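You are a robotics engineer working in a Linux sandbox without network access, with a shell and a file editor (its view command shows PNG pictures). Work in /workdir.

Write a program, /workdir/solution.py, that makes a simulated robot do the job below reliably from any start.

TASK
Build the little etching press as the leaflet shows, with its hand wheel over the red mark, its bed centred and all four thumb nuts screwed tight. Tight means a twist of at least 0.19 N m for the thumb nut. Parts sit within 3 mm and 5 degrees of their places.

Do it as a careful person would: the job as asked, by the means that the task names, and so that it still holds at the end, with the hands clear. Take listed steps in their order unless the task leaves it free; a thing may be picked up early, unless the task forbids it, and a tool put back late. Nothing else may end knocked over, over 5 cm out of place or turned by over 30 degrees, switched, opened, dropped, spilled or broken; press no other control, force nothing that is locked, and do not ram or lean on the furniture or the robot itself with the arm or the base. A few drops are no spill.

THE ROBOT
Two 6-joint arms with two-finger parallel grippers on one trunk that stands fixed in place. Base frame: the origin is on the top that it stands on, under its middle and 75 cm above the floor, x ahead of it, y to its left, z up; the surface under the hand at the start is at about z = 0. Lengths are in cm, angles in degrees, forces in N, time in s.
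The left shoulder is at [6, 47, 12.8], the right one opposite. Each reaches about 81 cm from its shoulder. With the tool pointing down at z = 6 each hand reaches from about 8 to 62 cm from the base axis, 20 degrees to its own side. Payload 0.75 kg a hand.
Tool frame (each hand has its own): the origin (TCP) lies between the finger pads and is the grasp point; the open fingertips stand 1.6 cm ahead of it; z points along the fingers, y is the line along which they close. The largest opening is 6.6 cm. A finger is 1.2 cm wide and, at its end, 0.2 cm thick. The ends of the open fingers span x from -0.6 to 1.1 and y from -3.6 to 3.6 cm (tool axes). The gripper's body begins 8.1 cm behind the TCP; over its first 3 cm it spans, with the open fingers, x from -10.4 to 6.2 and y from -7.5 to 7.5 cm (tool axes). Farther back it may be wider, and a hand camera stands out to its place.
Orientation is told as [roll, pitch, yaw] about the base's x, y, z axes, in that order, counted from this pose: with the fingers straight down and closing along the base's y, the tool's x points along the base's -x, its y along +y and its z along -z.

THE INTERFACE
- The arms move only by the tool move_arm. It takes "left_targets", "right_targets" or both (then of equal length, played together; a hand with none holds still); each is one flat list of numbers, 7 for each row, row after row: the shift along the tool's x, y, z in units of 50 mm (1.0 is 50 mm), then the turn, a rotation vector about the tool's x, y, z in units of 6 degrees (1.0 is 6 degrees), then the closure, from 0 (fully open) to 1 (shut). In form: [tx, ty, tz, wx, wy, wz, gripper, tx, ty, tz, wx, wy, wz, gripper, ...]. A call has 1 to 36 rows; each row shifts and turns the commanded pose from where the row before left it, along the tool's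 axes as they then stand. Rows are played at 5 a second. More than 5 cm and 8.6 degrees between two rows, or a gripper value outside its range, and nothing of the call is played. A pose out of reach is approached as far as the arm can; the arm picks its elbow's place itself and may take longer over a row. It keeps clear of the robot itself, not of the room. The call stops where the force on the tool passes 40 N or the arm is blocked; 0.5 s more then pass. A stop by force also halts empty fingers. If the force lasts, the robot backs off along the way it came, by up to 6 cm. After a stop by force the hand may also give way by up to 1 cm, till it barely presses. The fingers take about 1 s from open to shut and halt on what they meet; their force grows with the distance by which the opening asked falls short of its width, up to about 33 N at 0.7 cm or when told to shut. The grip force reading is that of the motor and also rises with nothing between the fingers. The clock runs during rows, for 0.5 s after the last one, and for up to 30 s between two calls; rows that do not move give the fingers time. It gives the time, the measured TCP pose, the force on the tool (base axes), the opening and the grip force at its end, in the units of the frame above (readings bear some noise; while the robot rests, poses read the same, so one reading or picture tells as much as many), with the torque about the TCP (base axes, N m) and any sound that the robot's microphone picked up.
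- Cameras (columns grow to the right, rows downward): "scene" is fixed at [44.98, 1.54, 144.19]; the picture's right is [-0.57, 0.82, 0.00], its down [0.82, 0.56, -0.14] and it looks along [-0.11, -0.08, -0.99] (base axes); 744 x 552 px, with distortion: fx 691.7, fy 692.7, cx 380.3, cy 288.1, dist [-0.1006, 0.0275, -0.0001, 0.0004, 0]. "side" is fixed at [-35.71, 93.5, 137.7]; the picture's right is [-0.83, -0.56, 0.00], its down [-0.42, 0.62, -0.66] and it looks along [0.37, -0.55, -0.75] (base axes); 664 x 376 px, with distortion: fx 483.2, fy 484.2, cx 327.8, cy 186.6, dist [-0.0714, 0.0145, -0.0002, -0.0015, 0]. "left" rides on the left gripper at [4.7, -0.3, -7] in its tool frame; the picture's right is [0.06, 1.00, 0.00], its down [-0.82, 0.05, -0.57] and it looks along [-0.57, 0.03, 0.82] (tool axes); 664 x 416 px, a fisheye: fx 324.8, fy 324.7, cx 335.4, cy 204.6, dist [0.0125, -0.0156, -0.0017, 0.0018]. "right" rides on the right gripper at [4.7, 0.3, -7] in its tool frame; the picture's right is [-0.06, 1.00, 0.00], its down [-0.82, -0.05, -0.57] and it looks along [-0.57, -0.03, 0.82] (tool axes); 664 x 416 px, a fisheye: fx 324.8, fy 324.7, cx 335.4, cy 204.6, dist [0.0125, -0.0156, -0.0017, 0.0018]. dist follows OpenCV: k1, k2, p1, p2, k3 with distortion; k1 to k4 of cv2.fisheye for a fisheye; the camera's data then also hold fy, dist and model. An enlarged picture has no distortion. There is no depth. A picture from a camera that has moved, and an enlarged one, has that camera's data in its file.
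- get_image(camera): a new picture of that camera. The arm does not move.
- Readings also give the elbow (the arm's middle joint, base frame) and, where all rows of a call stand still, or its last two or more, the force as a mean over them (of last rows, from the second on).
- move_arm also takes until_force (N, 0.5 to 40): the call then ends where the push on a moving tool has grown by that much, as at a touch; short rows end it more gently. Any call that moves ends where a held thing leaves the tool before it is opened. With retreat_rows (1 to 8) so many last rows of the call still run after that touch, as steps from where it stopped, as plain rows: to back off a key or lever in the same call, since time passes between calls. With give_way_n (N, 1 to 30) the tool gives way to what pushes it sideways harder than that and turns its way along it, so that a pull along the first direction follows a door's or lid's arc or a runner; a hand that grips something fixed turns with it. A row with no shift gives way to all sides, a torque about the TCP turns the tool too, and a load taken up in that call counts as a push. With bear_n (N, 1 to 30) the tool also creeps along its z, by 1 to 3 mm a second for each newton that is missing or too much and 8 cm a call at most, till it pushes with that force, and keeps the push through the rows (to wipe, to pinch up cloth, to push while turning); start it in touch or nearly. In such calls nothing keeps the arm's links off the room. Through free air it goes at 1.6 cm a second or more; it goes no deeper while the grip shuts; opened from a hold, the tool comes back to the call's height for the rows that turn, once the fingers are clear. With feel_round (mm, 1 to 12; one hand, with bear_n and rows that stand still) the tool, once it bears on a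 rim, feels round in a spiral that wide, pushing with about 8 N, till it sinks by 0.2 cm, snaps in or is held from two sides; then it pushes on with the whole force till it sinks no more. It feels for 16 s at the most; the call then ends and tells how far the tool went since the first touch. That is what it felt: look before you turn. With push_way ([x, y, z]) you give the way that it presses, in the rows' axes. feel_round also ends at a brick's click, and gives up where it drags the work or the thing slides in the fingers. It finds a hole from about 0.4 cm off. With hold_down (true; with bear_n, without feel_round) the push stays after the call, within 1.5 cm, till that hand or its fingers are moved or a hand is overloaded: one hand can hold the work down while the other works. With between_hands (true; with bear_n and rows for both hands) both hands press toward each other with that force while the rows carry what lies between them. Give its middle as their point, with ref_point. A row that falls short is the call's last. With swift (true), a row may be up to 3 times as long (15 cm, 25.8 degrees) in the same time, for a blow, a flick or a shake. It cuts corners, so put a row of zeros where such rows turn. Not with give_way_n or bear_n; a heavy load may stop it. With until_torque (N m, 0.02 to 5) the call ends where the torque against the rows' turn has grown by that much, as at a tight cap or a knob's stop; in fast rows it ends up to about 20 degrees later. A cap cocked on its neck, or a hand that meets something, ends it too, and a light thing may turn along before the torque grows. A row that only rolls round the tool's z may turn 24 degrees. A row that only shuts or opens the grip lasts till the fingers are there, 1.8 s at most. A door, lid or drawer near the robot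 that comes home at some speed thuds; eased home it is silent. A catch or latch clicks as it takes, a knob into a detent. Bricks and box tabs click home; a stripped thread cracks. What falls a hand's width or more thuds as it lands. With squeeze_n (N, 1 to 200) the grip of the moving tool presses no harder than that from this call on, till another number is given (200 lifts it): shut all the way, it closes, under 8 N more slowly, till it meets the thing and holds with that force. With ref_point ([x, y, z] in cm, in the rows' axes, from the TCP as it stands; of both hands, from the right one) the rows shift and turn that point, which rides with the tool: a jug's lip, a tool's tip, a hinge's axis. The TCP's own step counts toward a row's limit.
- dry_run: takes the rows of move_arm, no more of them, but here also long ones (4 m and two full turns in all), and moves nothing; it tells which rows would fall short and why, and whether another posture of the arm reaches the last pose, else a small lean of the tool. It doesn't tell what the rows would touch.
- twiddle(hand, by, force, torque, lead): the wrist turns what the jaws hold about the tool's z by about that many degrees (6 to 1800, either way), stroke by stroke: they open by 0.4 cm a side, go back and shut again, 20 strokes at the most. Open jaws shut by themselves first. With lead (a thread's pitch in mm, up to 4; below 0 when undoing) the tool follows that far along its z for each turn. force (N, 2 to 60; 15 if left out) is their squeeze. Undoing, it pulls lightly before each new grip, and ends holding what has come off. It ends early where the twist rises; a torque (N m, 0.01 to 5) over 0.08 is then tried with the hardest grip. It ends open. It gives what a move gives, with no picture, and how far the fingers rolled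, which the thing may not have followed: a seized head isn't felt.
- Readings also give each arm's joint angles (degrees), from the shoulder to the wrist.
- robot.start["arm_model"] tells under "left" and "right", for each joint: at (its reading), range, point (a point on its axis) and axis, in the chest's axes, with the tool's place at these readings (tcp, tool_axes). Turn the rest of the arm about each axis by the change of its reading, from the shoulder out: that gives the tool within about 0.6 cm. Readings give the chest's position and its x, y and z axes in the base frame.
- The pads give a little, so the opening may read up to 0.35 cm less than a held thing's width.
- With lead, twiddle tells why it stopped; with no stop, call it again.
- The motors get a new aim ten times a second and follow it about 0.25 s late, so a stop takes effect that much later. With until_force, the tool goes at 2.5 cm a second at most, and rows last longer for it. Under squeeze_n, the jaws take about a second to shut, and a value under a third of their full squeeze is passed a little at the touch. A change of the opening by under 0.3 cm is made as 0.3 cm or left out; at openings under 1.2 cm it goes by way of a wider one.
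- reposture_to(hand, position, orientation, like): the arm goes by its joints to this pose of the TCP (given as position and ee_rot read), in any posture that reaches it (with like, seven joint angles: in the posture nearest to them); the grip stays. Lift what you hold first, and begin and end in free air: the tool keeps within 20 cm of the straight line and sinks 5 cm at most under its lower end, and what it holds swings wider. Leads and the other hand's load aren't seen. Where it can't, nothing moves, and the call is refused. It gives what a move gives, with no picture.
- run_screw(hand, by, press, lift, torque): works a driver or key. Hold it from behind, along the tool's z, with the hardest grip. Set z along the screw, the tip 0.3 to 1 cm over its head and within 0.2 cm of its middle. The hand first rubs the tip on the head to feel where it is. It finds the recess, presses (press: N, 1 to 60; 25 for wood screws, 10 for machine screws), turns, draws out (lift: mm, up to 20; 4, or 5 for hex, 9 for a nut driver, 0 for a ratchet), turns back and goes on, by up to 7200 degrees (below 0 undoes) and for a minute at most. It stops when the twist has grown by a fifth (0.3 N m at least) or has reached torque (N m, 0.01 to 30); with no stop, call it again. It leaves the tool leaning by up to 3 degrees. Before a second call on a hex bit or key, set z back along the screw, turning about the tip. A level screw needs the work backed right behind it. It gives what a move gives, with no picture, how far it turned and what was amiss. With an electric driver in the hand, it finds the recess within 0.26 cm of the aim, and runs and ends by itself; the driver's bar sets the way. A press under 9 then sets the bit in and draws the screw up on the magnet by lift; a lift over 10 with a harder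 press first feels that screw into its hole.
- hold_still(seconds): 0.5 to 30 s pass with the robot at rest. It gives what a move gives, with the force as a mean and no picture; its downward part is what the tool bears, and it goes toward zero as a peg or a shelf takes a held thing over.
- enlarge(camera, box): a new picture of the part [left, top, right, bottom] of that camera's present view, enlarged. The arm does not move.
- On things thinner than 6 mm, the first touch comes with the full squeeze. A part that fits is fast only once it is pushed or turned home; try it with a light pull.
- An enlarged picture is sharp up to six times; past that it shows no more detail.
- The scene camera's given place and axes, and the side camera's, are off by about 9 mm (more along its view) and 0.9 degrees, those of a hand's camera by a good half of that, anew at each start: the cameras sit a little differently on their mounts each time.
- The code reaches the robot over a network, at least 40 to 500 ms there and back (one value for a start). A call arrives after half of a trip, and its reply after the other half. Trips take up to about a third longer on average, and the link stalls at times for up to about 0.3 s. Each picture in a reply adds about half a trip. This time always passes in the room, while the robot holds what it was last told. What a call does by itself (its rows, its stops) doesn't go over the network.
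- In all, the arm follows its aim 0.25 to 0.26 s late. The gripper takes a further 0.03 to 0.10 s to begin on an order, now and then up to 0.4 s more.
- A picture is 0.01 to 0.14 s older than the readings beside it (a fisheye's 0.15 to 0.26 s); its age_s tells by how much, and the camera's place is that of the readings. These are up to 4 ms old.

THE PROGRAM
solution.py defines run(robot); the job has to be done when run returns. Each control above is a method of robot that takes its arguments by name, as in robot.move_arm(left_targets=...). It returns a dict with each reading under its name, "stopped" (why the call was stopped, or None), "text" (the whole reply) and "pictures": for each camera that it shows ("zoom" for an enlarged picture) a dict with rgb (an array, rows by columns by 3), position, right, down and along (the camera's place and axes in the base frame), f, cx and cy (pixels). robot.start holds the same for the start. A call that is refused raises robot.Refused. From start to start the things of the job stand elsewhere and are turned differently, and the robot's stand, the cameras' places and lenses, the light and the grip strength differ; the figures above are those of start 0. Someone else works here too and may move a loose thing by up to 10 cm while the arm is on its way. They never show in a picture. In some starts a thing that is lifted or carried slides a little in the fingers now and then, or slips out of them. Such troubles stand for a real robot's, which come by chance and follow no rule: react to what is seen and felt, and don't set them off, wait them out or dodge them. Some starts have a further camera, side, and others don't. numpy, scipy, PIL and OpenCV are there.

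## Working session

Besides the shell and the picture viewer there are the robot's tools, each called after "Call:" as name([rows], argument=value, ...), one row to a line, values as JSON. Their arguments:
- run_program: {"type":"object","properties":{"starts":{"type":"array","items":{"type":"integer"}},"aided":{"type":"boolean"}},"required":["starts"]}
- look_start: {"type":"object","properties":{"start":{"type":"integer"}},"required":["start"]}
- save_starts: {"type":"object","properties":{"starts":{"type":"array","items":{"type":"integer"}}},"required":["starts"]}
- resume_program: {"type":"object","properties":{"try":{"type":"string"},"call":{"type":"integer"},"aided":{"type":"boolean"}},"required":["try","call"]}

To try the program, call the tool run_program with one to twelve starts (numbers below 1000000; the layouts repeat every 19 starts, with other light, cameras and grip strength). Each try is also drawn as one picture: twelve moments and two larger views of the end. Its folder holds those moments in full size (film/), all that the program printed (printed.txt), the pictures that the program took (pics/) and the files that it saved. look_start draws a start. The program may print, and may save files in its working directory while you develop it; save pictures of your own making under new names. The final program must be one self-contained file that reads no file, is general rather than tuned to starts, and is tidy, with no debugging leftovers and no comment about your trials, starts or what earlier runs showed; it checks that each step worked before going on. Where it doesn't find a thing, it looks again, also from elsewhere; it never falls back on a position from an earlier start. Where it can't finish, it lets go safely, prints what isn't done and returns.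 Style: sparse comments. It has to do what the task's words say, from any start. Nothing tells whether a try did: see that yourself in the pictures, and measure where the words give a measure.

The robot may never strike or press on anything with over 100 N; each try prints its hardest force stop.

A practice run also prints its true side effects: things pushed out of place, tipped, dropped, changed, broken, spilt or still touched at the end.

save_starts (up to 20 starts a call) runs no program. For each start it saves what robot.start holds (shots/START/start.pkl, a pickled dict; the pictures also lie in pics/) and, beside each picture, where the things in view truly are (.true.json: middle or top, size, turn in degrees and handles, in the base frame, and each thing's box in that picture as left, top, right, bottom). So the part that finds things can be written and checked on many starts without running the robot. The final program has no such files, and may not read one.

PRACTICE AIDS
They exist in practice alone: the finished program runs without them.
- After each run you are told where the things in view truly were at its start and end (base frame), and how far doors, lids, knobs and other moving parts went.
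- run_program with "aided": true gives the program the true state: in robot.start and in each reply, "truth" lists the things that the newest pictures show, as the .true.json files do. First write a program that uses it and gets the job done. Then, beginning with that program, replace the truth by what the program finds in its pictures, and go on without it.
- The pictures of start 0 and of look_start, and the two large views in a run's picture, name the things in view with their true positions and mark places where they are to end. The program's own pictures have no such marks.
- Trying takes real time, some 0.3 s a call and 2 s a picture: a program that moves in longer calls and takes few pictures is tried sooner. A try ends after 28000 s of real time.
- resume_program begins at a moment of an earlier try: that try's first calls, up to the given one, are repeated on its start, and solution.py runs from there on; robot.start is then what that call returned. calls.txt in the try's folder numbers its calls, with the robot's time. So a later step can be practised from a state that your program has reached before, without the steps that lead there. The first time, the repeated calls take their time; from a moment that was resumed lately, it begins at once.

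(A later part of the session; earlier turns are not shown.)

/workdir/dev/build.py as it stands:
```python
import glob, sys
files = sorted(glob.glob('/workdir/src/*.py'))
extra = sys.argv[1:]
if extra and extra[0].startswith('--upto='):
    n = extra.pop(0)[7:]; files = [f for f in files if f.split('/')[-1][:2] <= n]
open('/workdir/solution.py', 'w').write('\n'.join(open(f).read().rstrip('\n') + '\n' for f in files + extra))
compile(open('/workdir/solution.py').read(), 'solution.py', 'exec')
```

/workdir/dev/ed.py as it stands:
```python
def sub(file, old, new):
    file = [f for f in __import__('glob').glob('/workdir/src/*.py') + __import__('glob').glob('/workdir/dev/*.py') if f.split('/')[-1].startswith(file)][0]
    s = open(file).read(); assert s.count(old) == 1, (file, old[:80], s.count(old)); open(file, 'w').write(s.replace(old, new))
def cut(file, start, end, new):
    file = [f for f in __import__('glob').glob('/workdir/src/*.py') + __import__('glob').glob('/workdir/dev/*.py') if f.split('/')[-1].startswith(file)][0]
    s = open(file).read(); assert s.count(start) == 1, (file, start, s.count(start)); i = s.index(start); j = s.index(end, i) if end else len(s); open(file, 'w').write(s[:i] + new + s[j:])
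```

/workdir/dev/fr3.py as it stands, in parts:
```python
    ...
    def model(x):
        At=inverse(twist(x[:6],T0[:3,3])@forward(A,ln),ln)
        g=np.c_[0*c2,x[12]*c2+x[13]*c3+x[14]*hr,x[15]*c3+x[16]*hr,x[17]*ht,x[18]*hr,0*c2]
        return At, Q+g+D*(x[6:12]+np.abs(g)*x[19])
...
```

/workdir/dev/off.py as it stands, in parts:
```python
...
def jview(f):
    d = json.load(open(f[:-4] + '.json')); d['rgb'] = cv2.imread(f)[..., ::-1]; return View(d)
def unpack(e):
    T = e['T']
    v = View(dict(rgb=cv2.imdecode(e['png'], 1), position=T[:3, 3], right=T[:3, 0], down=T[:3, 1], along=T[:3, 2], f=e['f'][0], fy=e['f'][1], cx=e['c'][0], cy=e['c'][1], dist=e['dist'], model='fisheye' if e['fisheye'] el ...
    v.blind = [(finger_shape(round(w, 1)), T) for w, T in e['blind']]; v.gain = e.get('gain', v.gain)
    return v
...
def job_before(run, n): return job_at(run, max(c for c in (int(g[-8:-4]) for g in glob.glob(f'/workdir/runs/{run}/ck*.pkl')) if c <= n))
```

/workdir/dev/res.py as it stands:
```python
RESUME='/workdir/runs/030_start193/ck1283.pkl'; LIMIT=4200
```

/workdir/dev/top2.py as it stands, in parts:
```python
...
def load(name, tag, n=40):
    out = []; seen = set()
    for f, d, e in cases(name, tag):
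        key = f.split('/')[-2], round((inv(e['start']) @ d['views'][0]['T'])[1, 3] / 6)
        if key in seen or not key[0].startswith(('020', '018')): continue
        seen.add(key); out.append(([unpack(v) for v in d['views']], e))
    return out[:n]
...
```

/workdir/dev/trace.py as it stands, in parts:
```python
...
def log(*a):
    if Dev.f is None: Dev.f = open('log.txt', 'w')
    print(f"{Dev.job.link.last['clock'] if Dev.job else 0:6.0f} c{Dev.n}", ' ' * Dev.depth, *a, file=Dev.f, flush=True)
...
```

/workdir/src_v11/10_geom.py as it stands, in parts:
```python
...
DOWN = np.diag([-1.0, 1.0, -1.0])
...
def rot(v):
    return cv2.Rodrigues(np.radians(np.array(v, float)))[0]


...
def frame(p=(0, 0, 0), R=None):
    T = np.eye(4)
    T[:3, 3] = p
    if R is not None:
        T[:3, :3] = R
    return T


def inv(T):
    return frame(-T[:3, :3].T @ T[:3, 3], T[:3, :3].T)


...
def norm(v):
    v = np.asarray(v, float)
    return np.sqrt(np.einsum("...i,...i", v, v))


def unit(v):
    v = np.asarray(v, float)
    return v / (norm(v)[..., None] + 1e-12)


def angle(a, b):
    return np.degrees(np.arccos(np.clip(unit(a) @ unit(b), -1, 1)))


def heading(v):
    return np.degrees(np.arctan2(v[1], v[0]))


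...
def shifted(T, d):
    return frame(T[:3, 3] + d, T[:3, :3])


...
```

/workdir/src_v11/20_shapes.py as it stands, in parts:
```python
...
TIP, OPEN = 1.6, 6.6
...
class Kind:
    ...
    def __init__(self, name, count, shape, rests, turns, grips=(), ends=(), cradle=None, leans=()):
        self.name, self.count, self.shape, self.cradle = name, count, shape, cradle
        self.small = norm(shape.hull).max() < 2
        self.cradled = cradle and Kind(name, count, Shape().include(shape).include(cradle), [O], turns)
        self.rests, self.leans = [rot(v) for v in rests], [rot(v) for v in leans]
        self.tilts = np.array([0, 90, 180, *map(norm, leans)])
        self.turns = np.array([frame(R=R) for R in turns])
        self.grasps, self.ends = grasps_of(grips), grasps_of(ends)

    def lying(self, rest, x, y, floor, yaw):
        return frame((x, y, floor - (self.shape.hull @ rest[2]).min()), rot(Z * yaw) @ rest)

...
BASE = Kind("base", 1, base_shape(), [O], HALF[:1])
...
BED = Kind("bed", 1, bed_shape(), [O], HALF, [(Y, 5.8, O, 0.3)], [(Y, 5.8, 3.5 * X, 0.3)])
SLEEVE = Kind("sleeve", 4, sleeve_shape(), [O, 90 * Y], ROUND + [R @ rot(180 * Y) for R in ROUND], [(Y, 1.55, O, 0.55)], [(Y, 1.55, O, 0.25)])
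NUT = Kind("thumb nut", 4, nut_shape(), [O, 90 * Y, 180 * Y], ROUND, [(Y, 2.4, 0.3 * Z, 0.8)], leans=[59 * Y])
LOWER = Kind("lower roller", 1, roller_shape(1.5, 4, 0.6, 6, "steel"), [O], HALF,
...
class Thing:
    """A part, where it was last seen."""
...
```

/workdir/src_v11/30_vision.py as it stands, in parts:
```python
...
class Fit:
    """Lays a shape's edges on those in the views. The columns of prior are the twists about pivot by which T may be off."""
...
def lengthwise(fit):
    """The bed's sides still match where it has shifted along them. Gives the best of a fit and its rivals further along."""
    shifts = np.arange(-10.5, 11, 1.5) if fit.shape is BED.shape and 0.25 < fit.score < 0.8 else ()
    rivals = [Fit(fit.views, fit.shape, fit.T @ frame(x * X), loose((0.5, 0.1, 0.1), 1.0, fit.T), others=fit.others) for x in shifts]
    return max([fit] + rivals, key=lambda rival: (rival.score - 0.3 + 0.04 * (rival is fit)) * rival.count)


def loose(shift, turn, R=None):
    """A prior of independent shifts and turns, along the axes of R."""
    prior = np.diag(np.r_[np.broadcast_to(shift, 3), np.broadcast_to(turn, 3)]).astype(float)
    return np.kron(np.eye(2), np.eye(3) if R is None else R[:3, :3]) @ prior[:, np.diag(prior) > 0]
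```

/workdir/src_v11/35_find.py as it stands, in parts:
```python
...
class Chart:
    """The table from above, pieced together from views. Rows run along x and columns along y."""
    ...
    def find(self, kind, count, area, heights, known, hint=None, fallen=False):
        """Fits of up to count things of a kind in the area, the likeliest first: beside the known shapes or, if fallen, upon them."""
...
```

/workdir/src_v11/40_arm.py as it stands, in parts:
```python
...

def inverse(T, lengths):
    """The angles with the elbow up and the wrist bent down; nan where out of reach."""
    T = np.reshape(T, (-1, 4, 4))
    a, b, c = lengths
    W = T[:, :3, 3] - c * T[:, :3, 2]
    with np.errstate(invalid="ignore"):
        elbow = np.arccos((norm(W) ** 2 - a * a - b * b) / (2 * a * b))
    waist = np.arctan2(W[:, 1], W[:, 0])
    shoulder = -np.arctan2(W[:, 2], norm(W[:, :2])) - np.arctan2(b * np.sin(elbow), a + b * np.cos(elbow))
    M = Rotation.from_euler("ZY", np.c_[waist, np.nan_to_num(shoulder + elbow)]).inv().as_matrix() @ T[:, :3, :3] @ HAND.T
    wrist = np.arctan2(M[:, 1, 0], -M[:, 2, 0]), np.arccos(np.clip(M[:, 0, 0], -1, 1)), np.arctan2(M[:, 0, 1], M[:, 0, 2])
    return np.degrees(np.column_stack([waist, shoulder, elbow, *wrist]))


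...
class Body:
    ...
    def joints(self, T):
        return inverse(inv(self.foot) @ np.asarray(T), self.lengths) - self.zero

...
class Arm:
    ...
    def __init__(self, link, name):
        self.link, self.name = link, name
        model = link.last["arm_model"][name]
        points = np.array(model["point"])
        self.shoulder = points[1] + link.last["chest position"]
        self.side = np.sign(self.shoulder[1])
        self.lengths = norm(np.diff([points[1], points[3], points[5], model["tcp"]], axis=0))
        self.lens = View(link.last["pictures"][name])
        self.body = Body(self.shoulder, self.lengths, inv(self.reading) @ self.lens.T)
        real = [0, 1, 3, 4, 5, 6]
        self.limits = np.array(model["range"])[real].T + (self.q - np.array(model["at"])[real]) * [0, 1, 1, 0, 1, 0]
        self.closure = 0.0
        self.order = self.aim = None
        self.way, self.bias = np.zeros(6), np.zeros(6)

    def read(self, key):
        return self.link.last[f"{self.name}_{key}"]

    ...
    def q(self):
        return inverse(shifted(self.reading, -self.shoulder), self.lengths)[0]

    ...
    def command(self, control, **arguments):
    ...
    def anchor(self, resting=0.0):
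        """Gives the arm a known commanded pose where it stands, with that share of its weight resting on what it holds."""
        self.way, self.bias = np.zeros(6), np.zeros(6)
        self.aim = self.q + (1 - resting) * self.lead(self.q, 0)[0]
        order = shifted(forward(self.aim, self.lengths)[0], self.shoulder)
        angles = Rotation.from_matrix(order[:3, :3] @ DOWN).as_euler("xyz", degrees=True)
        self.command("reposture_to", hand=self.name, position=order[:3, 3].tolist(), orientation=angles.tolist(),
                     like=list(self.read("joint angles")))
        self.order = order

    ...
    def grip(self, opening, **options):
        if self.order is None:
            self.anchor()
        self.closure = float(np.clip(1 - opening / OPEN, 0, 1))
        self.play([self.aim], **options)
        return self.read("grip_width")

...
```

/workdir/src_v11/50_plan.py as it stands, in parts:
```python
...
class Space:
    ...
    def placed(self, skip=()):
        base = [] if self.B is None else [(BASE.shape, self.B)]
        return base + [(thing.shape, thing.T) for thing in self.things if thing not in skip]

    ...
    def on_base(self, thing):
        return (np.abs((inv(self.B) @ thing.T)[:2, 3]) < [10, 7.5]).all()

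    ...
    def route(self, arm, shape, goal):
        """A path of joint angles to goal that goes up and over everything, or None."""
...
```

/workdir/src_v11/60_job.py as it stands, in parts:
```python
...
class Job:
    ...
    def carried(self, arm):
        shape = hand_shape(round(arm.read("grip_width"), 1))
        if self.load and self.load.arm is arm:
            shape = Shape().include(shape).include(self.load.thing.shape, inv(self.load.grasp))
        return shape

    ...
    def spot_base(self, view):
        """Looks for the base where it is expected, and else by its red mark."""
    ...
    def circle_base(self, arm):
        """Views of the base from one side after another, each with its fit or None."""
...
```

```bash
cd /workdir; cat > /tmp/e.py <<'EOF'
exec(open('/workdir/dev/ed.py').read())
sub('40', '''def inverse(T, lengths):
    """The angles with the elbow up and the wrist bent down; nan where out of reach."""''',
'''def inverse(T, lengths, straightest=np.inf):
    """The angles with the elbow up and the wrist bent down; nan where out of reach, unless the elbow's cosine is capped."""''')
sub('40', '''np.arccos((norm(W) ** 2 - a * a - b * b) / (2 * a * b))''', '''np.arccos(np.minimum((norm(W) ** 2 - a * a - b * b) / (2 * a * b), straightest))''')
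sub('40', '''        self.lengths = norm(np.diff([points[1], points[3], points[5], model["tcp"]], axis=0))
''', '''        links = np.diff([points[1], points[3], points[5], model["tcp"]], axis=0)
        self.lengths = norm(links)
''')
sub('40', '''        real = [0, 1, 3, 4, 5, 6]
        self.limits = np.array(model["range"])[real].T + (self.q - np.array(model["at"])[real]) * [0, 1, 1, 0, 1, 0]
''', '''        upper, fore, _ = -np.degrees(np.arctan2(links[:, 2], links[:, :2] @ unit(links[1, :2])))
        self.crook = np.array([0, upper - model["at"][1], fore - upper - model["at"][3], 0, 0, 0])    # from read angles to those of the links
        self.limits = np.delete(model["range"], 2, 0).T + self.crook
''')
sub('40', '''inverse(shifted(self.reading, -self.shoulder), self.lengths)[0]''', '''inverse(shifted(self.reading, -self.shoulder), self.lengths, 0.995)[0]''')
sub('40', '''        self.command("reposture_to", hand=self.name, position=order[:3, 3].tolist(), orientation=angles.tolist(),
                     like=list(self.read("joint angles")))
''', '''        like = list(self.read("joint angles"))
        like[3] = float(self.aim[2] - self.crook[2])
        self.command("reposture_to", hand=self.name, position=order[:3, 3].tolist(), orientation=angles.tolist(), like=like)
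''')
EOF
python3 /tmp/e.py; grep -h -B1 "  finish" runs/0{25,26,28,29,30}_*/log.txt | grep "measure -> bed" | sed 's/.*bed//' | tr '\n' ' '; echo; for f in runs/0{25,26,28,29,30}_*/log.txt; do awk '/-------- bed/{n++; k[n]=""} /measure -> bed/{sub(/.*bed \[ */,""); split($0,a," "); k[n]=k[n]" "a[1]} END{printf "%s |%s ;  ", k[1], k[2]}' $f; done; echo
```

```text
 [0.07 0.03 4.46] yaw 1  [-0.16 -0.06  4.43] yaw 0  [-0.1  -0.09  4.46] yaw 30  [-0.02 -0.04  4.42] yaw 29  [-0.03  0.03  4.41] yaw 1  [-0.03 -0.03  4.5 ] yaw 29  [-0.06 -0.05  4.46] yaw 0  [-0.01  0.06  4.41] yaw 0  [-0.09 -0.05  4.44] yaw 1  [-0.1  -0.04  4.4 ] yaw 1  [0.01 0.07 4.44] yaw 29  [-0.05 -0.07  4.44] yaw 30  [ 0.07 -0.04  4.49] yaw 29  [-0.01  0.03  4.46] yaw 28  [0.03 0.03 4.48] yaw 0  [ 0.04 -0.05  4.4 ] yaw 30  [-0.04  0.1   4.47] yaw 0  [-0.07 -0.    4.48] yaw 0  [-0.02 -0.03  4.49] yaw 30  [0.08 0.01 4.45] yaw 1  [-0.02 -0.04  4.41] yaw 1  [ 0.02 -0.09  4.4 ] yaw 1  [-0.09 -0.01  4.44] yaw 0  [0.03 0.03 4.41] yaw 30  [-0.04  0.06  4.42] yaw 1  [ 0.1  -0.06  4.42] yaw 30  [0.08 0.   4.42] yaw 30  [ 0.07 -0.1   4.42] yaw 0  [ 0.1  -0.05  4.47] yaw 29  [0.01 0.02 4.44] yaw 30  [-0.1  -0.02  4.41] yaw 30  [-0.02  0.    4.46] yaw 28  [ 0.08 -0.04  4.41] yaw 30  [ 0.03 -0.05  4.46] yaw 30  [0.06 0.09 4.45] yaw 29  [0.01 0.04 4.41] yaw 30  [0.07 0.02 4.4 ] yaw 30  [ 0.06 -0.06  4.42] yaw 0  [ 0.07 -0.02  4.45] yaw 0  [-0.08 -0.01  4.45] yaw 1  [ 0.1  -0.01  4.45] yaw 1  [-0.04  0.1   4.41] yaw 30  [ 0.04 -0.    4.43] yaw 29  [0.12 0.06 4.45] yaw 1  [ 0.05 -0.04  4.5 ] yaw 29  [ 0.07 -0.04  4.44] yaw 30  [-0.09  0.    4.46] yaw 0 
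 0.08 | 0.07 ;   -0.12 | -0.16 ;   0.19 -0.09 | -0.1 ;   -0.02 | -0.02 ;   -0.07 | -0.03 ;   0.25 -0.02 | -0.03 ;   0.12 -0.06 | -0.06 ;   -0.01 | -0.01 ;   0.13 -0.05 | -0.09 ;   -0.1 | -0.1 ;   -0.13 0.02 | 0.01 ;   0.18 -0.04 | -0.05 ;   0.08 | 0.07 ;   -0.01 | -0.01 ;   0.05 | 0.03 ;   0.04 | 0.04 ;   0.16 -0.02 | -0.04 ;   0.16 -0.06 | -0.07 ;   0.76 1.5 1.9 4.16 4.17 4.17 | ;   0.13 -0.01 | -0.02 ;   0.09 | 0.08 ;   -0.03 | -0.02 ;   0.02 | 0.02 ;   -0.25 -0.08 | -0.09 ;   0.15 0.03 | 0.03 ;   -0.09 | ;   0.14 -0.05 | -0.04 ;   0.1 | 0.1 ;   -0.13 0.08 | 0.08 ;   0.15 0.02 | 0.07 ;   0.11 | 0.1 ;   0.19 0.01 | 0.01 ;   0.14 -0.1 | -0.1 ;   -0.02 | -0.02 ;   0.08 | 0.08 ;   0.04 | 0.03 ;   -0.19 0.05 | 0.06 ;   0.18 0.01 | 0.01 ;   0.07 | 0.07 ;   0.06 | 0.06 ;   0.08 | 0.07 ;   0.12 0.03 | ;   -0.08 | -0.08 ;   0.11 | 0.1 ;   -0.13 -0. | -0.04 ;   0.18 0.01 | 0.04 ;   0.13 0.12 | 0.12 ;   0.18 0.05 | 0.05 ;   0.08 | 0.07 ;   -0.08 | -0.09 ;  
```

Call:
save_starts(starts=[1900,1919,1938,1957,1976,1995,1905,1924,1943,1962,1981,2000,2019,1910,1929,1948,1967,1986,2005,2024])

```text
shots/1900: start.pkl, pics/000_scene.true.json, pics/000_right.true.json, pics/000_left.true.json, pics/000_side.true.json
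shots/1919: start.pkl, pics/000_scene.true.json, pics/000_right.true.json, pics/000_left.true.json, pics/000_side.true.json
shots/1938: start.pkl, pics/000_scene.true.json, pics/000_right.true.json, pics/000_left.true.json, pics/000_side.true.json
shots/1957: start.pkl, pics/000_scene.true.json, pics/000_right.true.json, pics/000_left.true.json, pics/000_side.true.json
shots/1976: start.pkl, pics/000_scene.true.json, pics/000_right.true.json, pics/000_left.true.json, pics/000_side.true.json
shots/1995: start.pkl, pics/000_scene.true.json, pics/000_right.true.json, pics/000_left.true.json, pics/000_side.true.json
shots/1905: start.pkl, pics/000_scene.true.json, pics/000_right.true.json, pics/000_left.true.json, pics/000_side.true.json
shots/1924: start.pkl, pics/000_scene.true.json, pics/000_right.true.json, pics/000_left.true.json, pics/000_side.true.json
shots/1943: start.pkl, pics/000_scene.true.json, pics/000_right.true.json, pics/000_left.true.json, pics/000_side.true.json
shots/1962: start.pkl, pics/000_scene.true.json, pics/000_right.true.json, pics/000_left.true.json, pics/000_side.true.json
shots/1981: start.pkl, pics/000_scene.true.json, pics/000_right.true.json, pics/000_left.true.json, pics/000_side.true.json
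shots/2000: start.pkl, pics/000_scene.true.json, pics/000_right.true.json, pics/000_left.true.json, pics/000_side.true.json
shots/2019: start.pkl, pics/000_scene.true.json, pics/000_right.true.json, pics/000_left.true.json, pics/000_side.true.json
shots/1910: start.pkl, pics/000_scene.true.json, pics/000_right.true.json, pics/000_left.true.json, pics/000_side.true.json
shots/1929: start.pkl, pics/000_scene.true.json, pics/000_right.true.json, pics/000_left.true.json, pics/000_side.true.json
shots/1948: start.pkl, pics/000_scene.true.json, pics/000_right.true.json, pics/000_left.true.json, pics/000_side.true.json
shots/1967: start.pkl, pics/000_scene.true.json, pics/000_right.true.json, pics/000_left.true.json, pics/000_side.true.json
shots/1986: start.pkl, pics/000_scene.true.json, pics/000_right.true.json, pics/000_left.true.json, pics/000_side.true.json
shots/2005: start.pkl, pics/000_scene.true.json, pics/000_right.true.json, pics/000_left.true.json, pics/000_side.true.json
shots/2024: start.pkl, pics/000_scene.true.json, pics/000_right.true.json, pics/000_left.true.json, pics/000_side.true.json
```

```bash
cd /workdir; cat > /tmp/t3.py <<'EOF'
exec(open('/workdir/dev/off.py').read())
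for f in sorted(glob.glob('shots/*/start.pkl'),key=lambda f:int(f.split('/')[1])):
    s=int(f.split('/')[1])
    if s<200 and s not in (0,10,16): continue
    d=pickle.load(open(f,'rb'))
    class R: start=d
    job=Job(R); a,b=job.arms
    path=job.space.route(a,job.carried(a),a.body.joints(frame((33,42,25),DOWN))[0])
    print(s,'read elbow',a.read('joint angles')[3],'wrist',a.read('joint angles')[5],'q',a.q[[1,2,4]],'crook',a.crook[1:3],b.crook[1:3],'z %.1f'%a.read('position')[2],'route',None if path is None else len(path))
print(a.limits)
EOF
python3 /tmp/t3.py
cat > /tmp/t4.py <<'EOF'
exec(open('/workdir/dev/off.py').read())
for s in (216,211,219,213,218,210):
    run=f'032_start{s}'
    files=sorted((f for f in glob.glob(f'/workdir/runs/{run}/pics/*.png')), key=lambda f: int(os.path.basename(f).split('_')[0]))[-2:]
    views=[jview(f) for f in files]
    d=pickle.load(open('shots/0/start.pkl','rb'))
    class R: start=d
    job=Job(R); sp=job.space
    B=frame((32.8,-6.5 if s%19 in (1,4) else -1.5,2)); sp.B=B
    for seat in job.seats:
        t=Thing(seat.kind,B@shifted(seat.T,-0.8*Z*(seat.kind is NUT))); t.seated=True; sp.things.append(t)
    for k in range(4):
        fit=job.spot_base(views[0])
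        if fit: break
    if not fit: print(s,'no base'); continue
    for v in views: v.T=B@inv(fit.T)@v.T
    bed=[t for t in sp.things if t.kind is BED][0]
    f=Fit(views,BASE.shape,B,loose(0.06,0.2),views[0].T[:3,3],sp.placed()[1:],search=False)
    for v in views: v.T=B@inv(f.T)@v.T
    g=lengthwise(Fit(views,bed.shape,bed.T,loose((0.5,0.06,0.05),0.5,B),others=sp.placed([bed])))
    print(s,'%.2f %.2f %.2f'%(fit.score,f.score,g.score),(inv(B)@g.T)[:3,3])
EOF
python3 /tmp/t4.py
```

```text
0 read elbow 18.1 wrist 116.9 q [-32.87   7.74 116.43] crook [-78.79 -11.22] [-78.79 -11.21] z 22.2 route 36
10 read elbow 13.8 wrist 123.8 q [-36.73   5.73 122.25] crook [-78.79 -11.2 ] [-78.77 -11.24] z 26.6 route 39
16 read elbow 90.9 wrist 94.0 q [-82.5   79.63  93.97] crook [-78.77 -11.23] [-78.76 -11.25] z 24.7 route 10
214 read elbow 13.2 wrist 119.1 q [-31.47   5.73 117.16] crook [-78.78 -11.23] [-78.78 -11.22] z 21.9 route 41
1900 read elbow 28.9 wrist 111.7 q [-38.31  18.02 111.5 ] crook [-78.78 -11.23] [-78.78 -11.22] z 22.2 route 36
1905 read elbow 33.5 wrist 109.7 q [-40.55  22.16 109.82] crook [-78.78 -11.22] [-78.78 -11.23] z 22.2 route 40
1910 read elbow 22.4 wrist 114.9 q [-34.53  10.96 114.92] crook [-78.79 -11.2 ] [-78.78 -11.21] z 22.2 route 36
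1919 read elbow 35.7 wrist 108.7 q [-41.91  24.62 108.57] crook [-78.77 -11.21] [-78.78 -11.23] z 22.2 route 35
1924 read elbow 92.7 wrist 92.3 q [-82.69  81.49  92.3 ] crook [-78.79 -11.22] [-78.76 -11.24] z 23.8 route 10
1929 read elbow 30.7 wrist 114.9 q [-43.05  19.56 114.83] crook [-78.78 -11.23] [-78.78 -11.23] z 25.7 route 38
1938 read elbow 35.9 wrist 108.6 q [-41.9   24.61 108.63] crook [-78.78 -11.21] [-78.78 -11.23] z 22.1 route 40
1943 read elbow 86.1 wrist 98.3 q [-82.18  75.03  98.25] crook [-78.78 -11.21] [-78.77 -11.22] z 26.9 route 10
1948 read elbow 48.1 wrist 103.5 q [-49.11  37.04 103.43] crook [-78.77 -11.23] [-78.78 -11.22] z 22.2 route 34
1957 read elbow 29.3 wrist 111.6 q [-38.34  18.04 111.52] crook [-78.78 -11.21] [-78.77 -11.25] z 22.2 route 36
1962 read elbow 24.3 wrist 114.0 q [-35.9   13.59 113.74] crook [-78.79 -11.21] [-78.78 -11.22] z 22.1 route 40
1967 read elbow 46.8 wrist 109.0 q [-53.16  35.44 109.06] crook [-78.78 -11.22] [-78.77 -11.22] z 26.4 route 37
1976 read elbow 32.0 wrist 110.3 q [-39.86  20.92 110.16] crook [-78.77 -11.24] [-78.77 -11.22] z 22.2 route 36
1981 read elbow 33.1 wrist 109.9 q [-40.27  21.7  110.01] crook [-78.77 -11.24] [-78.77 -11.22] z 22.1 route 40
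1986 read elbow 42.9 wrist 105.6 q [-45.95  31.79 105.54] crook [-78.79 -11.2 ] [-78.78 -11.22] z 22.2 route 39
1995 read elbow 41.0 wrist 106.4 q [-44.77  29.67 106.49] crook [-78.78 -11.21] [-78.78 -11.21] z 22.2 route 39
2000 read elbow 23.8 wrist 114.3 q [-35.43  12.75 114.11] crook [-78.77 -11.24] [-78.77 -11.21] z 22.1 route 40
2005 read elbow 28.1 wrist 112.2 q [-37.68  16.98 112.14] crook [-78.79 -11.21] [-78.76 -11.24] z 22.1 route 36
2019 read elbow 15.0 wrist 118.2 q [-32.27   5.73 117.21] crook [-78.78 -11.23] [-78.77 -11.23] z 22.6 route 40
2024 read elbow 17.3 wrist 117.4 q [-31.82   5.75 117.51] crook [-78.77 -11.23] [-78.76 -11.22] z 22.1 route 36
[[-175.   -182.77   -9.23 -175.   -105.   -175.  ]
 [ 175.     -8.77  166.77  175.    126.    175.  ]]
216 0.54 0.74 0.81 [0.14 0.07 4.41]
211 0.55 0.69 0.78 [0.08 0.03 4.42]
219 0.53 0.72 0.84 [ 0.05 -0.08  4.43]
213 0.54 0.69 0.80 [-0.11 -0.02  4.41]
218 no base
210 0.51 0.68 0.82 [ 0.03 -0.07  4.42]
```

```bash
cd /workdir; cat > dev/first.py <<'EOF'
def build(self):
    for arm in self.arms:
        log('start', arm.q, arm.read('joint angles'))
        arm.grip(OPEN)
        log('anchored', arm.q, arm.read('joint angles'))
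    for arm in self.arms[::-1]:
        view, fit = next(self.circle_base(arm))
        log('at', arm.name, arm.q, arm.read('joint angles'), fit and fit.score)
Job.build = build
EOF
python3 dev/build.py dev/trace.py dev/first.py
```

```text
(no output)
```

Call:
run_program(starts=[214,2019,10], aided=true)

```text
start 214: the program ran to its end; ended at 27 s after 14 calls; force stops 0; side effects: none; picture: runs/035_start214/film.png
truly, at the start (base frame, cm): bearing block middle [48.0, -0.1, 2.3], turned 35.0 degrees; bearing block middle [47.9, 8.2, 2.3], turned -57.0 degrees; bearing block middle [18.7, 15.4, 1.5], turned 31.0 degrees; bearing block middle [18.5, 3.0, 1.5], turned -33.0 degrees; lower press roller middle [37.9, 12.0, 2.6], turned 180.0 degrees; thin bed roller middle [35.8, 27.0, 2.0], turned 180.0 degrees; thin bed roller middle [41.8, 27.0, 2.0], turned 180.0 degrees; spacer sleeve middle [19.1, -30.4, 0.7], turned -51.0 degrees; spacer sleeve middle [18.7, -14.4, 0.7], turned 71.0 degrees; spacer sleeve middle [18.9, -42.4, 0.7], turned 6.0 degrees; spacer sleeve middle [25.4, -42.0, 1.5], turned 99.0 degrees; press bed middle [40.1, -19.8, 1.4], turned -97.0 degrees; top press roller middle [39.9, -36.6, 3.9], turned -180.0 degrees; bridge bar middle [27.3, 26.5, 1.3], turned -90.0 degrees; bridge bar middle [26.8, 35.4, 1.1], turned -136.0 degrees; thumb nut middle [48.8, -29.4, 1.7], turned -82.0 degrees
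truly, at the end (base frame, cm): bearing block middle [48.0, -0.1, 2.3], turned 35.0 degrees; bearing block middle [47.9, 8.2, 2.3], turned -57.0 degrees; bearing block middle [18.7, 15.4, 1.5], turned 31.0 degrees; bearing block middle [18.5, 3.0, 1.5], turned -33.0 degrees; lower press roller middle [37.9, 12.0, 2.6], turned 180.0 degrees; thin bed roller middle [35.8, 27.0, 2.0], turned 180.0 degrees; thin bed roller middle [41.8, 27.0, 2.0], turned 180.0 degrees; spacer sleeve middle [19.1, -30.4, 0.7], turned -51.0 degrees; spacer sleeve middle [18.7, -14.4, 0.7], turned 71.0 degrees; spacer sleeve middle [18.9, -42.4, 0.7], turned 6.0 degrees; spacer sleeve middle [25.4, -42.0, 1.5], turned 99.0 degrees; press bed middle [40.1, -19.8, 1.4], turned -97.0 degrees; top press roller middle [39.9, -36.6, 3.9], turned -180.0 degrees; bridge bar middle [27.3, 26.5, 1.3], turned -90.0 degrees; bridge bar middle [26.8, 35.4, 1.1], turned -136.0 degrees; thumb nut middle [48.8, -29.4, 1.7], turned -82.0 degrees

start 2019: the program ran to its end; ended at 22 s after 14 calls; force stops 0; side effects: none; picture: runs/035_start2019/film.png
truly, at the start (base frame, cm): bearing block middle [48.0, -0.1, 2.3], turned 35.0 degrees; bearing block middle [47.9, 8.2, 2.3], turned -57.0 degrees; bearing block middle [18.7, 15.4, 1.5], turned 31.0 degrees; bearing block middle [18.5, 3.0, 1.5], turned -33.0 degrees; lower press roller middle [37.9, 12.0, 2.6], turned -180.0 degrees; thin bed roller middle [35.8, 27.0, 2.0], turned -180.0 degrees; thin bed roller middle [41.8, 27.0, 2.0], turned -180.0 degrees; spacer sleeve middle [19.1, -30.4, 0.7], turned -51.0 degrees; spacer sleeve middle [18.7, -14.4, 0.7], turned 71.0 degrees; spacer sleeve middle [19.0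, -42.4, 0.7], turned 6.0 degrees; spacer sleeve middle [25.4, -42.0, 1.5], turned 99.0 degrees; press bed middle [40.1, -19.8, 1.4], turned -97.0 degrees; top press roller middle [39.9, -36.6, 3.9], turned -180.0 degrees; bridge bar middle [27.3, 26.5, 1.3], turned -90.0 degrees; bridge bar middle [26.8, 35.4, 1.1], turned -136.0 degrees; thumb nut middle [48.8, -29.4, 1.7], turned -82.0 degrees
truly, at the end (base frame, cm): bearing block middle [48.0, -0.1, 2.3], turned 35.0 degrees; bearing block middle [47.9, 8.2, 2.3], turned -57.0 degrees; bearing block middle [18.7, 15.4, 1.5], turned 31.0 degrees; bearing block middle [18.5, 3.0, 1.5], turned -33.0 degrees; lower press roller middle [37.9, 12.0, 2.6], turned -180.0 degrees; thin bed roller middle [35.8, 27.0, 2.0], turned -180.0 degrees; thin bed roller middle [41.8, 27.0, 2.0], turned -180.0 degrees; spacer sleeve middle [19.1, -30.4, 0.7], turned -51.0 degrees; spacer sleeve middle [18.7, -14.4, 0.7], turned 71.0 degrees; spacer sleeve middle [19.0, -42.4, 0.7], turned 6.0 degrees; spacer sleeve middle [25.4, -42.0, 1.5], turned 99.0 degrees; press bed middle [40.1, -19.8, 1.4], turned -97.0 degrees; top press roller middle [39.9, -36.6, 3.9], turned -180.0 degrees; bridge bar middle [27.3, 26.5, 1.3], turned -90.0 degrees; bridge bar middle [26.8, 35.4, 1.1], turned -136.0 degrees; thumb nut middle [48.8, -29.4, 1.7], turned -82.0 degrees

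start 10: the program ran to its end; ended at 22 s after 14 calls; force stops 0; side effects: none; picture: runs/035_start10/film.png
truly, at the start (base frame, cm): bearing block middle [18.0, 22.1, 1.5], turned 32.0 degrees; bearing block middle [45.0, 17.6, 2.3], turned -31.0 degrees; bearing block middle [46.6, -2.3, 2.3], turned 12.0 degrees; bearing block middle [29.3, 15.7, 2.3], turned 112.0 degrees; lower press roller middle [37.8, 17.0, 2.6], turned -180.0 degrees; thin bed roller middle [35.8, 32.0, 2.0], turned -180.0 degrees; thin bed roller middle [41.8, 32.0, 2.0], turned -180.0 degrees; spacer sleeve middle [18.2, -5.8, 0.7], turned 109.0 degrees; spacer sleeve middle [43.3, -16.8, 1.5], turned -58.0 degrees; spacer sleeve middle [11.4, -32.7, 0.7], turned -92.0 degrees; spacer sleeve middle [7.3, -33.9, 0.7], turned 118.0 degrees; press bed middle [29.6, -17.1, 1.4], turned -93.0 degrees; top press roller middle [39.9, -31.6, 3.9], turned -180.0 degrees; bridge bar middle [27.3, 31.5, 1.3], turned -90.0 degrees; bridge bar middle [31.6, 49.1, 0.5], turned 69.0 degrees; thumb nut middle [43.9, -45.4, 0.9], turned 99.0 degrees
truly, at the end (base frame, cm): bearing block middle [18.0, 22.1, 1.5], turned 32.0 degrees; bearing block middle [45.0, 17.6, 2.3], turned -31.0 degrees; bearing block middle [46.6, -2.3, 2.3], turned 12.0 degrees; bearing block middle [29.3, 15.7, 2.3], turned 112.0 degrees; lower press roller middle [37.8, 17.0, 2.6], turned -180.0 degrees; thin bed roller middle [35.8, 32.0, 2.0], turned -180.0 degrees; thin bed roller middle [41.8, 32.0, 2.0], turned -180.0 degrees; spacer sleeve middle [18.2, -5.8, 0.7], turned 109.0 degrees; spacer sleeve middle [43.3, -16.8, 1.5], turned -58.0 degrees; spacer sleeve middle [11.4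, -32.7, 0.7], turned -92.0 degrees; spacer sleeve middle [7.3, -33.9, 0.7], turned 118.0 degrees; press bed middle [29.6, -17.1, 1.4], turned -93.0 degrees; top press roller middle [39.9, -31.6, 3.9], turned -180.0 degrees; bridge bar middle [27.3, 31.5, 1.3], turned -90.0 degrees; bridge bar middle [31.6, 49.1, 0.5], turned 69.0 degrees; thumb nut middle [43.9, -45.4, 0.9], turned 99.0 degrees
```

```bash
cd /workdir; for r in runs/033_*; do echo $r; cut -c1-200 $r/log.txt | grep -v glide; done
```

```text
runs/033_*cut: 'runs/033_*/log.txt': No such file or directory
```

```bash
cd /workdir; for r in runs/035_*; do echo $r; cut -c1-200 $r/log.txt | grep -v glide; done; ls runs/035_start214 | head; cat runs/035_start214/calls.txt | tr '\n' ';'
```

```text
runs/035_start10
     0 c0  start [-62.79 -36.73   5.73  -0.03 122.25 -62.5 ] [62.8, 43.6, 0.0, 13.8, 0.1, 123.8, 62.5]
     1 c1  anchor -> () F [0.5, -0.6, -1.3] [0.02, -0.04, 0.01]
     2 c2  anchored [-62.79 -37.13   7.06  -0.07 121.68 -62.52] [62.8, 41.7, 0.0, 18.3, 0.1, 121.6, 62.5]
     2 c2  start [ 48.94 -81.31  62.52  -0.   109.86  48.73] [48.9, -2.5, 0.0, 73.7, 0.0, 109.9, 48.7]
     2 c3  anchor -> () F [0.3, -0.8, -0.2] [-0.01, 0.04, 0.0]
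     3 c4  anchored [ 48.94 -81.31  62.52  -0.   109.86  48.73] [48.9, -2.5, 0.0, 73.7, 0.0, 109.9, 48.7]
    10 c8  spot_base -> 0.70 n579
    10 c8  at right [ 57.21 -66.38  67.61  -0.05  83.47  -0.48] [57.2, 12.4, 0.0, 78.8, 0.0, 83.5, -0.5] 0.6960070978345858
    18 c12  spot_base -> 0.68 n534
    18 c12  at left [-57.21 -66.83  68.43   0.06  83.2    0.49] [57.2, 11.9, 0.0, 79.7, -0.1, 83.2, -0.5] 0.6785853297285033
    18 c12  finish 
    22 c14  END 1.606555029
runs/035_start2019
     0 c0  start [-64.24 -32.27   5.73  -0.   117.21 -63.74] [64.3, 47.5, 0.0, 15.0, 0.0, 118.2, 63.7]
     1 c1  anchor -> () F [1.2, -2.7, 0.2] [0.01, 0.03, 0.0]
     2 c2  anchored [-64.25 -32.29   6.76  -0.01 116.43 -63.75] [64.2, 46.6, 0.0, 17.7, 0.0, 116.5, 63.7]
     2 c2  start [ 36.75 -87.95  75.9    0.14 103.07  36.47] [36.7, -9.2, 0.0, 87.2, 0.2, 103.1, 36.3]
     2 c3  anchor -> () F [-1.0, -0.7, -1.1] [0.02, -0.07, -0.04]
     3 c4  anchored [ 36.72 -87.93  75.87   0.2  103.17  36.45] [36.7, -9.2, 0.0, 87.2, 0.2, 103.1, 36.3]
    10 c8  spot_base -> 0.72 n504
    10 c8  at right [ 57.28 -66.21  67.43   0.04  83.58  -0.43] [57.3, 12.5, 0.0, 78.7, 0.0, 83.6, -0.5] 0.7229132345031876
    17 c12  spot_base -> 0.65 n412
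    17 c12  at left [-57.33 -66.6   68.19   0.08  83.3    0.27] [57.3, 12.2, 0.0, 79.4, 0.0, 83.3, -0.4] 0.6475019529091299
    17 c12  finish 
    22 c14  END 1.563329933
runs/035_start214
     0 c0  start [-64.36 -31.47   5.73   0.04 117.16 -63.84] [64.4, 49.2, 0.0, 13.2, 0.0, 119.1, 63.8]
     1 c1  anchor -> () F [0.4, 1.9, -1.2] [0.0, 0.0, 0.0]
     2 c2  anchored [-64.36 -31.51   6.72   0.04 116.44 -63.84] [64.4, 47.4, 0.0, 17.6, 0.0, 116.6, 63.8]
     2 c2  start [ 37.   -84.29  66.42   0.36 109.    36.8 ] [37.0, -5.5, 0.0, 77.6, 0.4, 109.1, 36.7]
     3 c3  anchor -> () F [-0.8, 0.2, -0.9] [0.02, -0.03, -0.01]
     4 c4  anchored [ 37.01 -84.3   66.41   0.36 109.02  36.82] [37.0, -5.5, 0.0, 77.6, 0.4, 109.1, 36.7]
    13 c8  spot_base -> 0.78 n531
    13 c8  at right [ 57.35 -66.7   68.05  -0.08  83.45  -0.24] [57.3, 12.1, 0.0, 79.3, -0.1, 83.5, -0.3] 0.7844222076150522
    21 c12  spot_base -> 0.65 n458
    21 c12  at left [-57.4  -66.65  68.14   0.08  83.31   0.19] [57.4, 12.2, 0.0, 79.3, -0.1, 83.4, -0.2] 0.6463488874922034
    21 c12  finish 
    27 c14  END 1.591218634
calls.txt
film
film.png
log.txt
pics
printed.txt
solution.py
1 1.1 s reposture_to;2 2.1 s move_arm;3 3.2 s reposture_to;4 4.3 s move_arm;5 8.3 s move_arm;6 11.2 s move_arm;7 12.6 s hold_still;8 12.9 s get_image;9 16.7 s move_arm;10 19.8 s move_arm;11 21.2 s hold_still;12 21.6 s get_image;13 23.5 s move_arm;14 26.6 s move_arm;
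```

```bash
cd /workdir; cat > /tmp/t1.py <<'EOF'
exec(open('/workdir/dev/off.py').read())
run='030_start193'
data=[]
for n in (679,684,719,724,1321,1329,1392,1398):
    d=pickle.load(open(f'runs/{run}/v{n:04d}_recognise.pkl','rb'))
    data.append((n,[unpack(e) for e in d['views']],d['fits'][0]['start']))
sp=job_before(run,679).space
for lean in (37,45,74):
    NUT.leans=[rot(lean*Y)]; NUT.tilts=np.array([0,90,180,lean]); out=[]
    for n,views,T0 in data:
        T0=NUT.lying(np.eye(3),*T0[:2,3],0,0)
        near = sp.table & (norm(Chart.grid - T0[:3, 3] * [1, 1, 0]) < 3.5)
        fits=Chart(views).find(NUT,1,near,sp.heights,[],T0)
        out+=['%.2f/t%.0f/y%.0f/d%.1f'%(g.score,angle(g.T[:3,2],Z),heading(g.T[:3,2]),norm(g.T[:3,3]-[45,-54.07,1.12])) for g in fits] or ['-']
    print(lean,*out)
EOF
python3 /tmp/t1.py; sed -n 305,318p src/60_job.py; sed -n '/^class Fit/,$p' src/30_vision.py
```

```text
37 0.54/t54/y-60/d0.1 0.71/t59/y-59/d0.1 - - 0.73/t59/y-59/d0.1 0.30/t0/y78/d0.4 0.37/t0/y119/d0.3 -
45 0.60/t56/y-59/d0.1 0.72/t59/y-59/d0.1 0.55/t59/y-59/d0.1 0.45/t58/y-59/d0.1 0.73/t59/y-59/d0.1 0.72/t59/y-59/d0.1 0.72/t59/y-59/d0.1 0.45/t58/y-59/d0.1
74 0.62/t60/y-59/d0.1 0.70/t60/y-59/d0.0 0.54/t65/y-59/d0.2 0.55/t65/y-59/d0.1 0.71/t60/y-59/d0.1 0.68/t60/y-59/d0.1 0.71/t60/y-59/d0.0 0.48/t66/y-60/d0.2
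        load.grasp = inv(best.T) @ arm.pose
        return views

    def check_seat(self):
        """Looks, from more sides if need be, whether the part has come to rest in its seat, or else where it is."""
        space, seat, thing, views = self.space, self.seat, self.fitted, []
        thing.T = space.B @ seat.T
        for i, arm in zip(range(3), itertools.chain(list(self.out), self.sides(thing.T[:3, 3]))):
            arm.grip(OPEN)
            views += arm.study(apply(thing.T, thing.shape.hull))
            error = self.base_seen(arm, views[-2:])
            for view in views[-2:]:
                view.T = inv(error) @ view.T
            others = space.placed([thing])
class Fit:
    """Lays a shape's edges on those in the views. The columns of prior are the twists about pivot by which T may be off."""

    SWELL = 0.04    # round bodies look thicker or thinner by their facets and by what they mirror

    def __init__(self, views, shape, T, prior, pivot=None, others=(), search=True):
        self.views, self.shape, self.others = views, shape, others
        self.pivot = T[:3, 3].copy() if pivot is None else pivot
        if shape.spin:
            prior = np.c_[prior, shape.spin * np.r_[np.radians(np.cross(T[:3, 2], self.pivot - T[:3, 3])), T[:3, 2]]]
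        self.start, self.prior = T, block_diag(prior, self.SWELL)
        self.x = np.zeros(self.prior.shape[1])
        self.T, self.score, self.count = T, 0.0, 0
        self.cov = prior @ prior.T
        if search:
            self.search()
        self.refine()

    def traces(self):
        d = self.prior @ self.x
        self.T = twist(d, self.pivot) @ self.start
        found = [Trace(view, self.shape, self.T, self.pivot + d[:3], self.others, d[6]) for view in self.views]
        return [trace for trace in found if len(trace.uv) > 3]

    def search(self):
        spread = np.eye(len(self.x))
        for _ in range(2):
            traces = self.traces()
            if not traces:
                return
            count = sum(len(trace.uv) for trace in traces)
            crowd = self.x + 1.3 * RNG.normal(size=(1500, len(self.x))) @ spread.T
            crowd[0] = self.x
            blur = [np.sqrt(np.mean(np.sum((trace.Jn @ self.prior @ spread) ** 2, 1))) for trace in traces]
            stiff = sum((trace.Jn @ self.prior).T @ (trace.Jn @ self.prior) / b ** 2 for trace, b in zip(traces, blur)) / count
            for share in (0.3, 0.15, 0.08, 0.04, 0.04):
                levels = [int(np.clip(np.round(np.log2(share * b + 1e-9)), 0, 5)) for b in blur]
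                worth = sum(trace.support((crowd - self.x) @ self.prior.T, level) for trace, level in zip(traces, levels))
                worth = worth / count - 0.004 * np.sum(crowd ** 2, 1)
                best = crowd[np.argsort(-worth)[:60]]
                jitter = np.linalg.cholesky(np.linalg.inv(stiff * len(self.x) / share ** 2 + 6 * np.eye(len(self.x))))
                crowd = np.r_[best, np.repeat(best, 10, 0) + RNG.normal(size=(600, len(self.x))) @ jitter.T]
            self.x = best[0]
            spread = 0.25 * spread

    def refine(self):
        for reach, width in ((7, 3.0), (4, 1.5), (3, 0.9), (3, 0.7)):
            traces = self.traces()
            if not traces:
                return
            offset, strength = np.concatenate([trace.measure(reach) for trace in traces], 1)
            J = np.concatenate([trace.Jn for trace in traces]) @ self.prior
            step = np.zeros(len(self.x))
            for _ in range(5):
                weight = 0.4 * strength / (1 + ((offset - J @ step) / width) ** 2) ** 2
                H = J.T @ (weight[:, None] * J) + np.eye(len(step))
                step = np.linalg.solve(H, J.T @ (weight * offset) - self.x)
            self.x = self.x + step
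        self.T = twist(self.prior @ self.x, self.pivot) @ self.start
        self.cov = self.prior[:6] @ np.linalg.inv(H) @ self.prior[:6].T
        self.count = len(offset)
        self.score = float(np.mean(strength * np.exp(-((offset - J @ step) / 1.3) ** 2)))


def lengthwise(fit):
    """The bed's sides still match where it has shifted along them. Gives the best of a fit and its rivals further along."""
    shifts = np.arange(-10.5, 11, 1.5) if fit.shape is BED.shape and 0.25 < fit.score < 0.8 else ()
    rivals = [Fit(fit.views, fit.shape, fit.T @ frame(x * X), loose((0.5, 0.1, 0.1), 1.0, fit.T), others=fit.others) for x in shifts]
    return max([fit] + rivals, key=lambda rival: (rival.score - 0.3 + 0.04 * (rival is fit)) * rival.count)


def loose(shift, turn, R=None):
    """A prior of independent shifts and turns, along the axes of R."""
    prior = np.diag(np.r_[np.broadcast_to(shift, 3), np.broadcast_to(turn, 3)]).astype(float)
    return np.kron(np.eye(2), np.eye(3) if R is None else R[:3, :3]) @ prior[:, np.diag(prior) > 0]
```

```bash
cd /workdir; cat > /tmp/e.py <<'EOF'
exec(open('/workdir/dev/ed.py').read())
sub('20', '''leans=[59 * Y])''', '''leans=(30, 59, 120, 150))''')
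sub('20', '''[rot(v) for v in leans]
        self.tilts = np.array([0, 90, 180, *map(norm, leans)])''', '''[rot(tilt * Y) for tilt in leans]
        self.tilts = np.array([0, 90, 180, *leans])''')
EOF
python3 /tmp/e.py; cat > /tmp/t5.py <<'EOF'
exec(open('/workdir/dev/off.py').read())
t=time.time(); k=0
for run in sys.argv[1:]:
  for f in sorted(glob.glob(f'runs/{run}/v*_recognise.pkl')):
    d=pickle.load(open(f,'rb')); n=int(os.path.basename(f)[1:5])
    if d['fits'][0]['kind']!='thumb nut': continue
    try: job=job_before(run,n)
    except ValueError: continue
    sp=job.space
    views=[unpack(e) for e in d['views']]; old=d['fits'][0]; T0=old['start']
    if sp.on_base(Thing(NUT,T0)): continue
    near = sp.table & (norm(Chart.grid - T0[:3, 3] * [1, 1, 0]) < 3.5)
    fits=Chart(views).find(NUT,1,near,sp.heights,[(s,T) for s,T in sp.placed() if norm(T[:3,3]-T0[:3,3])>2],T0); k+=1
    print(run[-3:],n,'%.2f t%.0f'%(old['score'],angle(old['T'][:3,2],Z)),'->',*['%.2f t%.0f d%.2f'%(g.score,angle(g.T[:3,2],Z),norm((g.T-old['T'])[:3,3])) for g in fits],end=' | ')
print((time.time()-t)/k)
EOF
ls -d runs/030_* | xargs -n1 basename | tr '\n' ' '; (python3 /tmp/t5.py $(ls -d runs/030_* | xargs -n1 basename | head -6) > /tmp/o5.txt 2>&1 &) ; cat dev/st1.py; timeout 200 python3 dev/st1.py 030_start193 030_start204 2>&1 | cut -c1-220; cat /tmp/o5.txt
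```

```text
030_start191 030_start193 030_start194 030_start197 030_start198 030_start200 030_start204 030_start205 030_start206 030_start208 exec(open('/workdir/dev/off.py').read())
for run in sys.argv[1:]:
    job,views,truth=survey_of(run); sp=job.space; t=time.time(); doubts=[]
    def sides(point): doubts.append(point.round(0)); return iter(())
    job.sides=sides
    if os.environ.get('WB','1')=='1':
        grey=apply(sp.B, np.array([(x, y, MAT - PLATE) for x in range(-8, 9) for y in (-9.3, 9.3)]))
        for a in job.arms: a.balance([v for v in views if v.arm is a][3:7],grey)
        for v in views: v.gain=v.arm.lens.gain
    job.stock(Chart(views))
    d=pickle.load(open(sorted(glob.glob(f'/workdir/runs/{run}/ck*.pkl'))[0],'rb'))
    old=[(n,T) for n,T,*_ in d['things']]
    new=[(t.kind.name,t.T[:3,3].round(1)) for t in sp.things if not any(n==t.kind.name and norm((T-t.T)[:3,3])<.5 for n,T in old)]
    gone=[(n,T[:3,3].round(1)) for n,T in old if not any(n==t.kind.name and norm((T-t.T)[:3,3])<.5 for t in sp.things)]
    print(run,len(sp.things),'new',[(n,p.tolist()) for n,p in new],'gone',[(n[:8],p[:2].round().tolist()) for n,p in gone],'doubts',len(doubts),f'{time.time()-t:.0f}s',flush=True)
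030_start193 19 new [] gone [] doubts 0 59s
030_start204 14 new [] gone [('thumb nu', [33.0, -37.0]), ('thumb nu', [46.0, -38.0]), ('thumb nu', [33.0, -46.0]), ('sleeve', [26.0, -47.0]), ('sleeve', [20.0, -43.0])] doubts 8 58s
xargs: basename: terminated by signal 13
```

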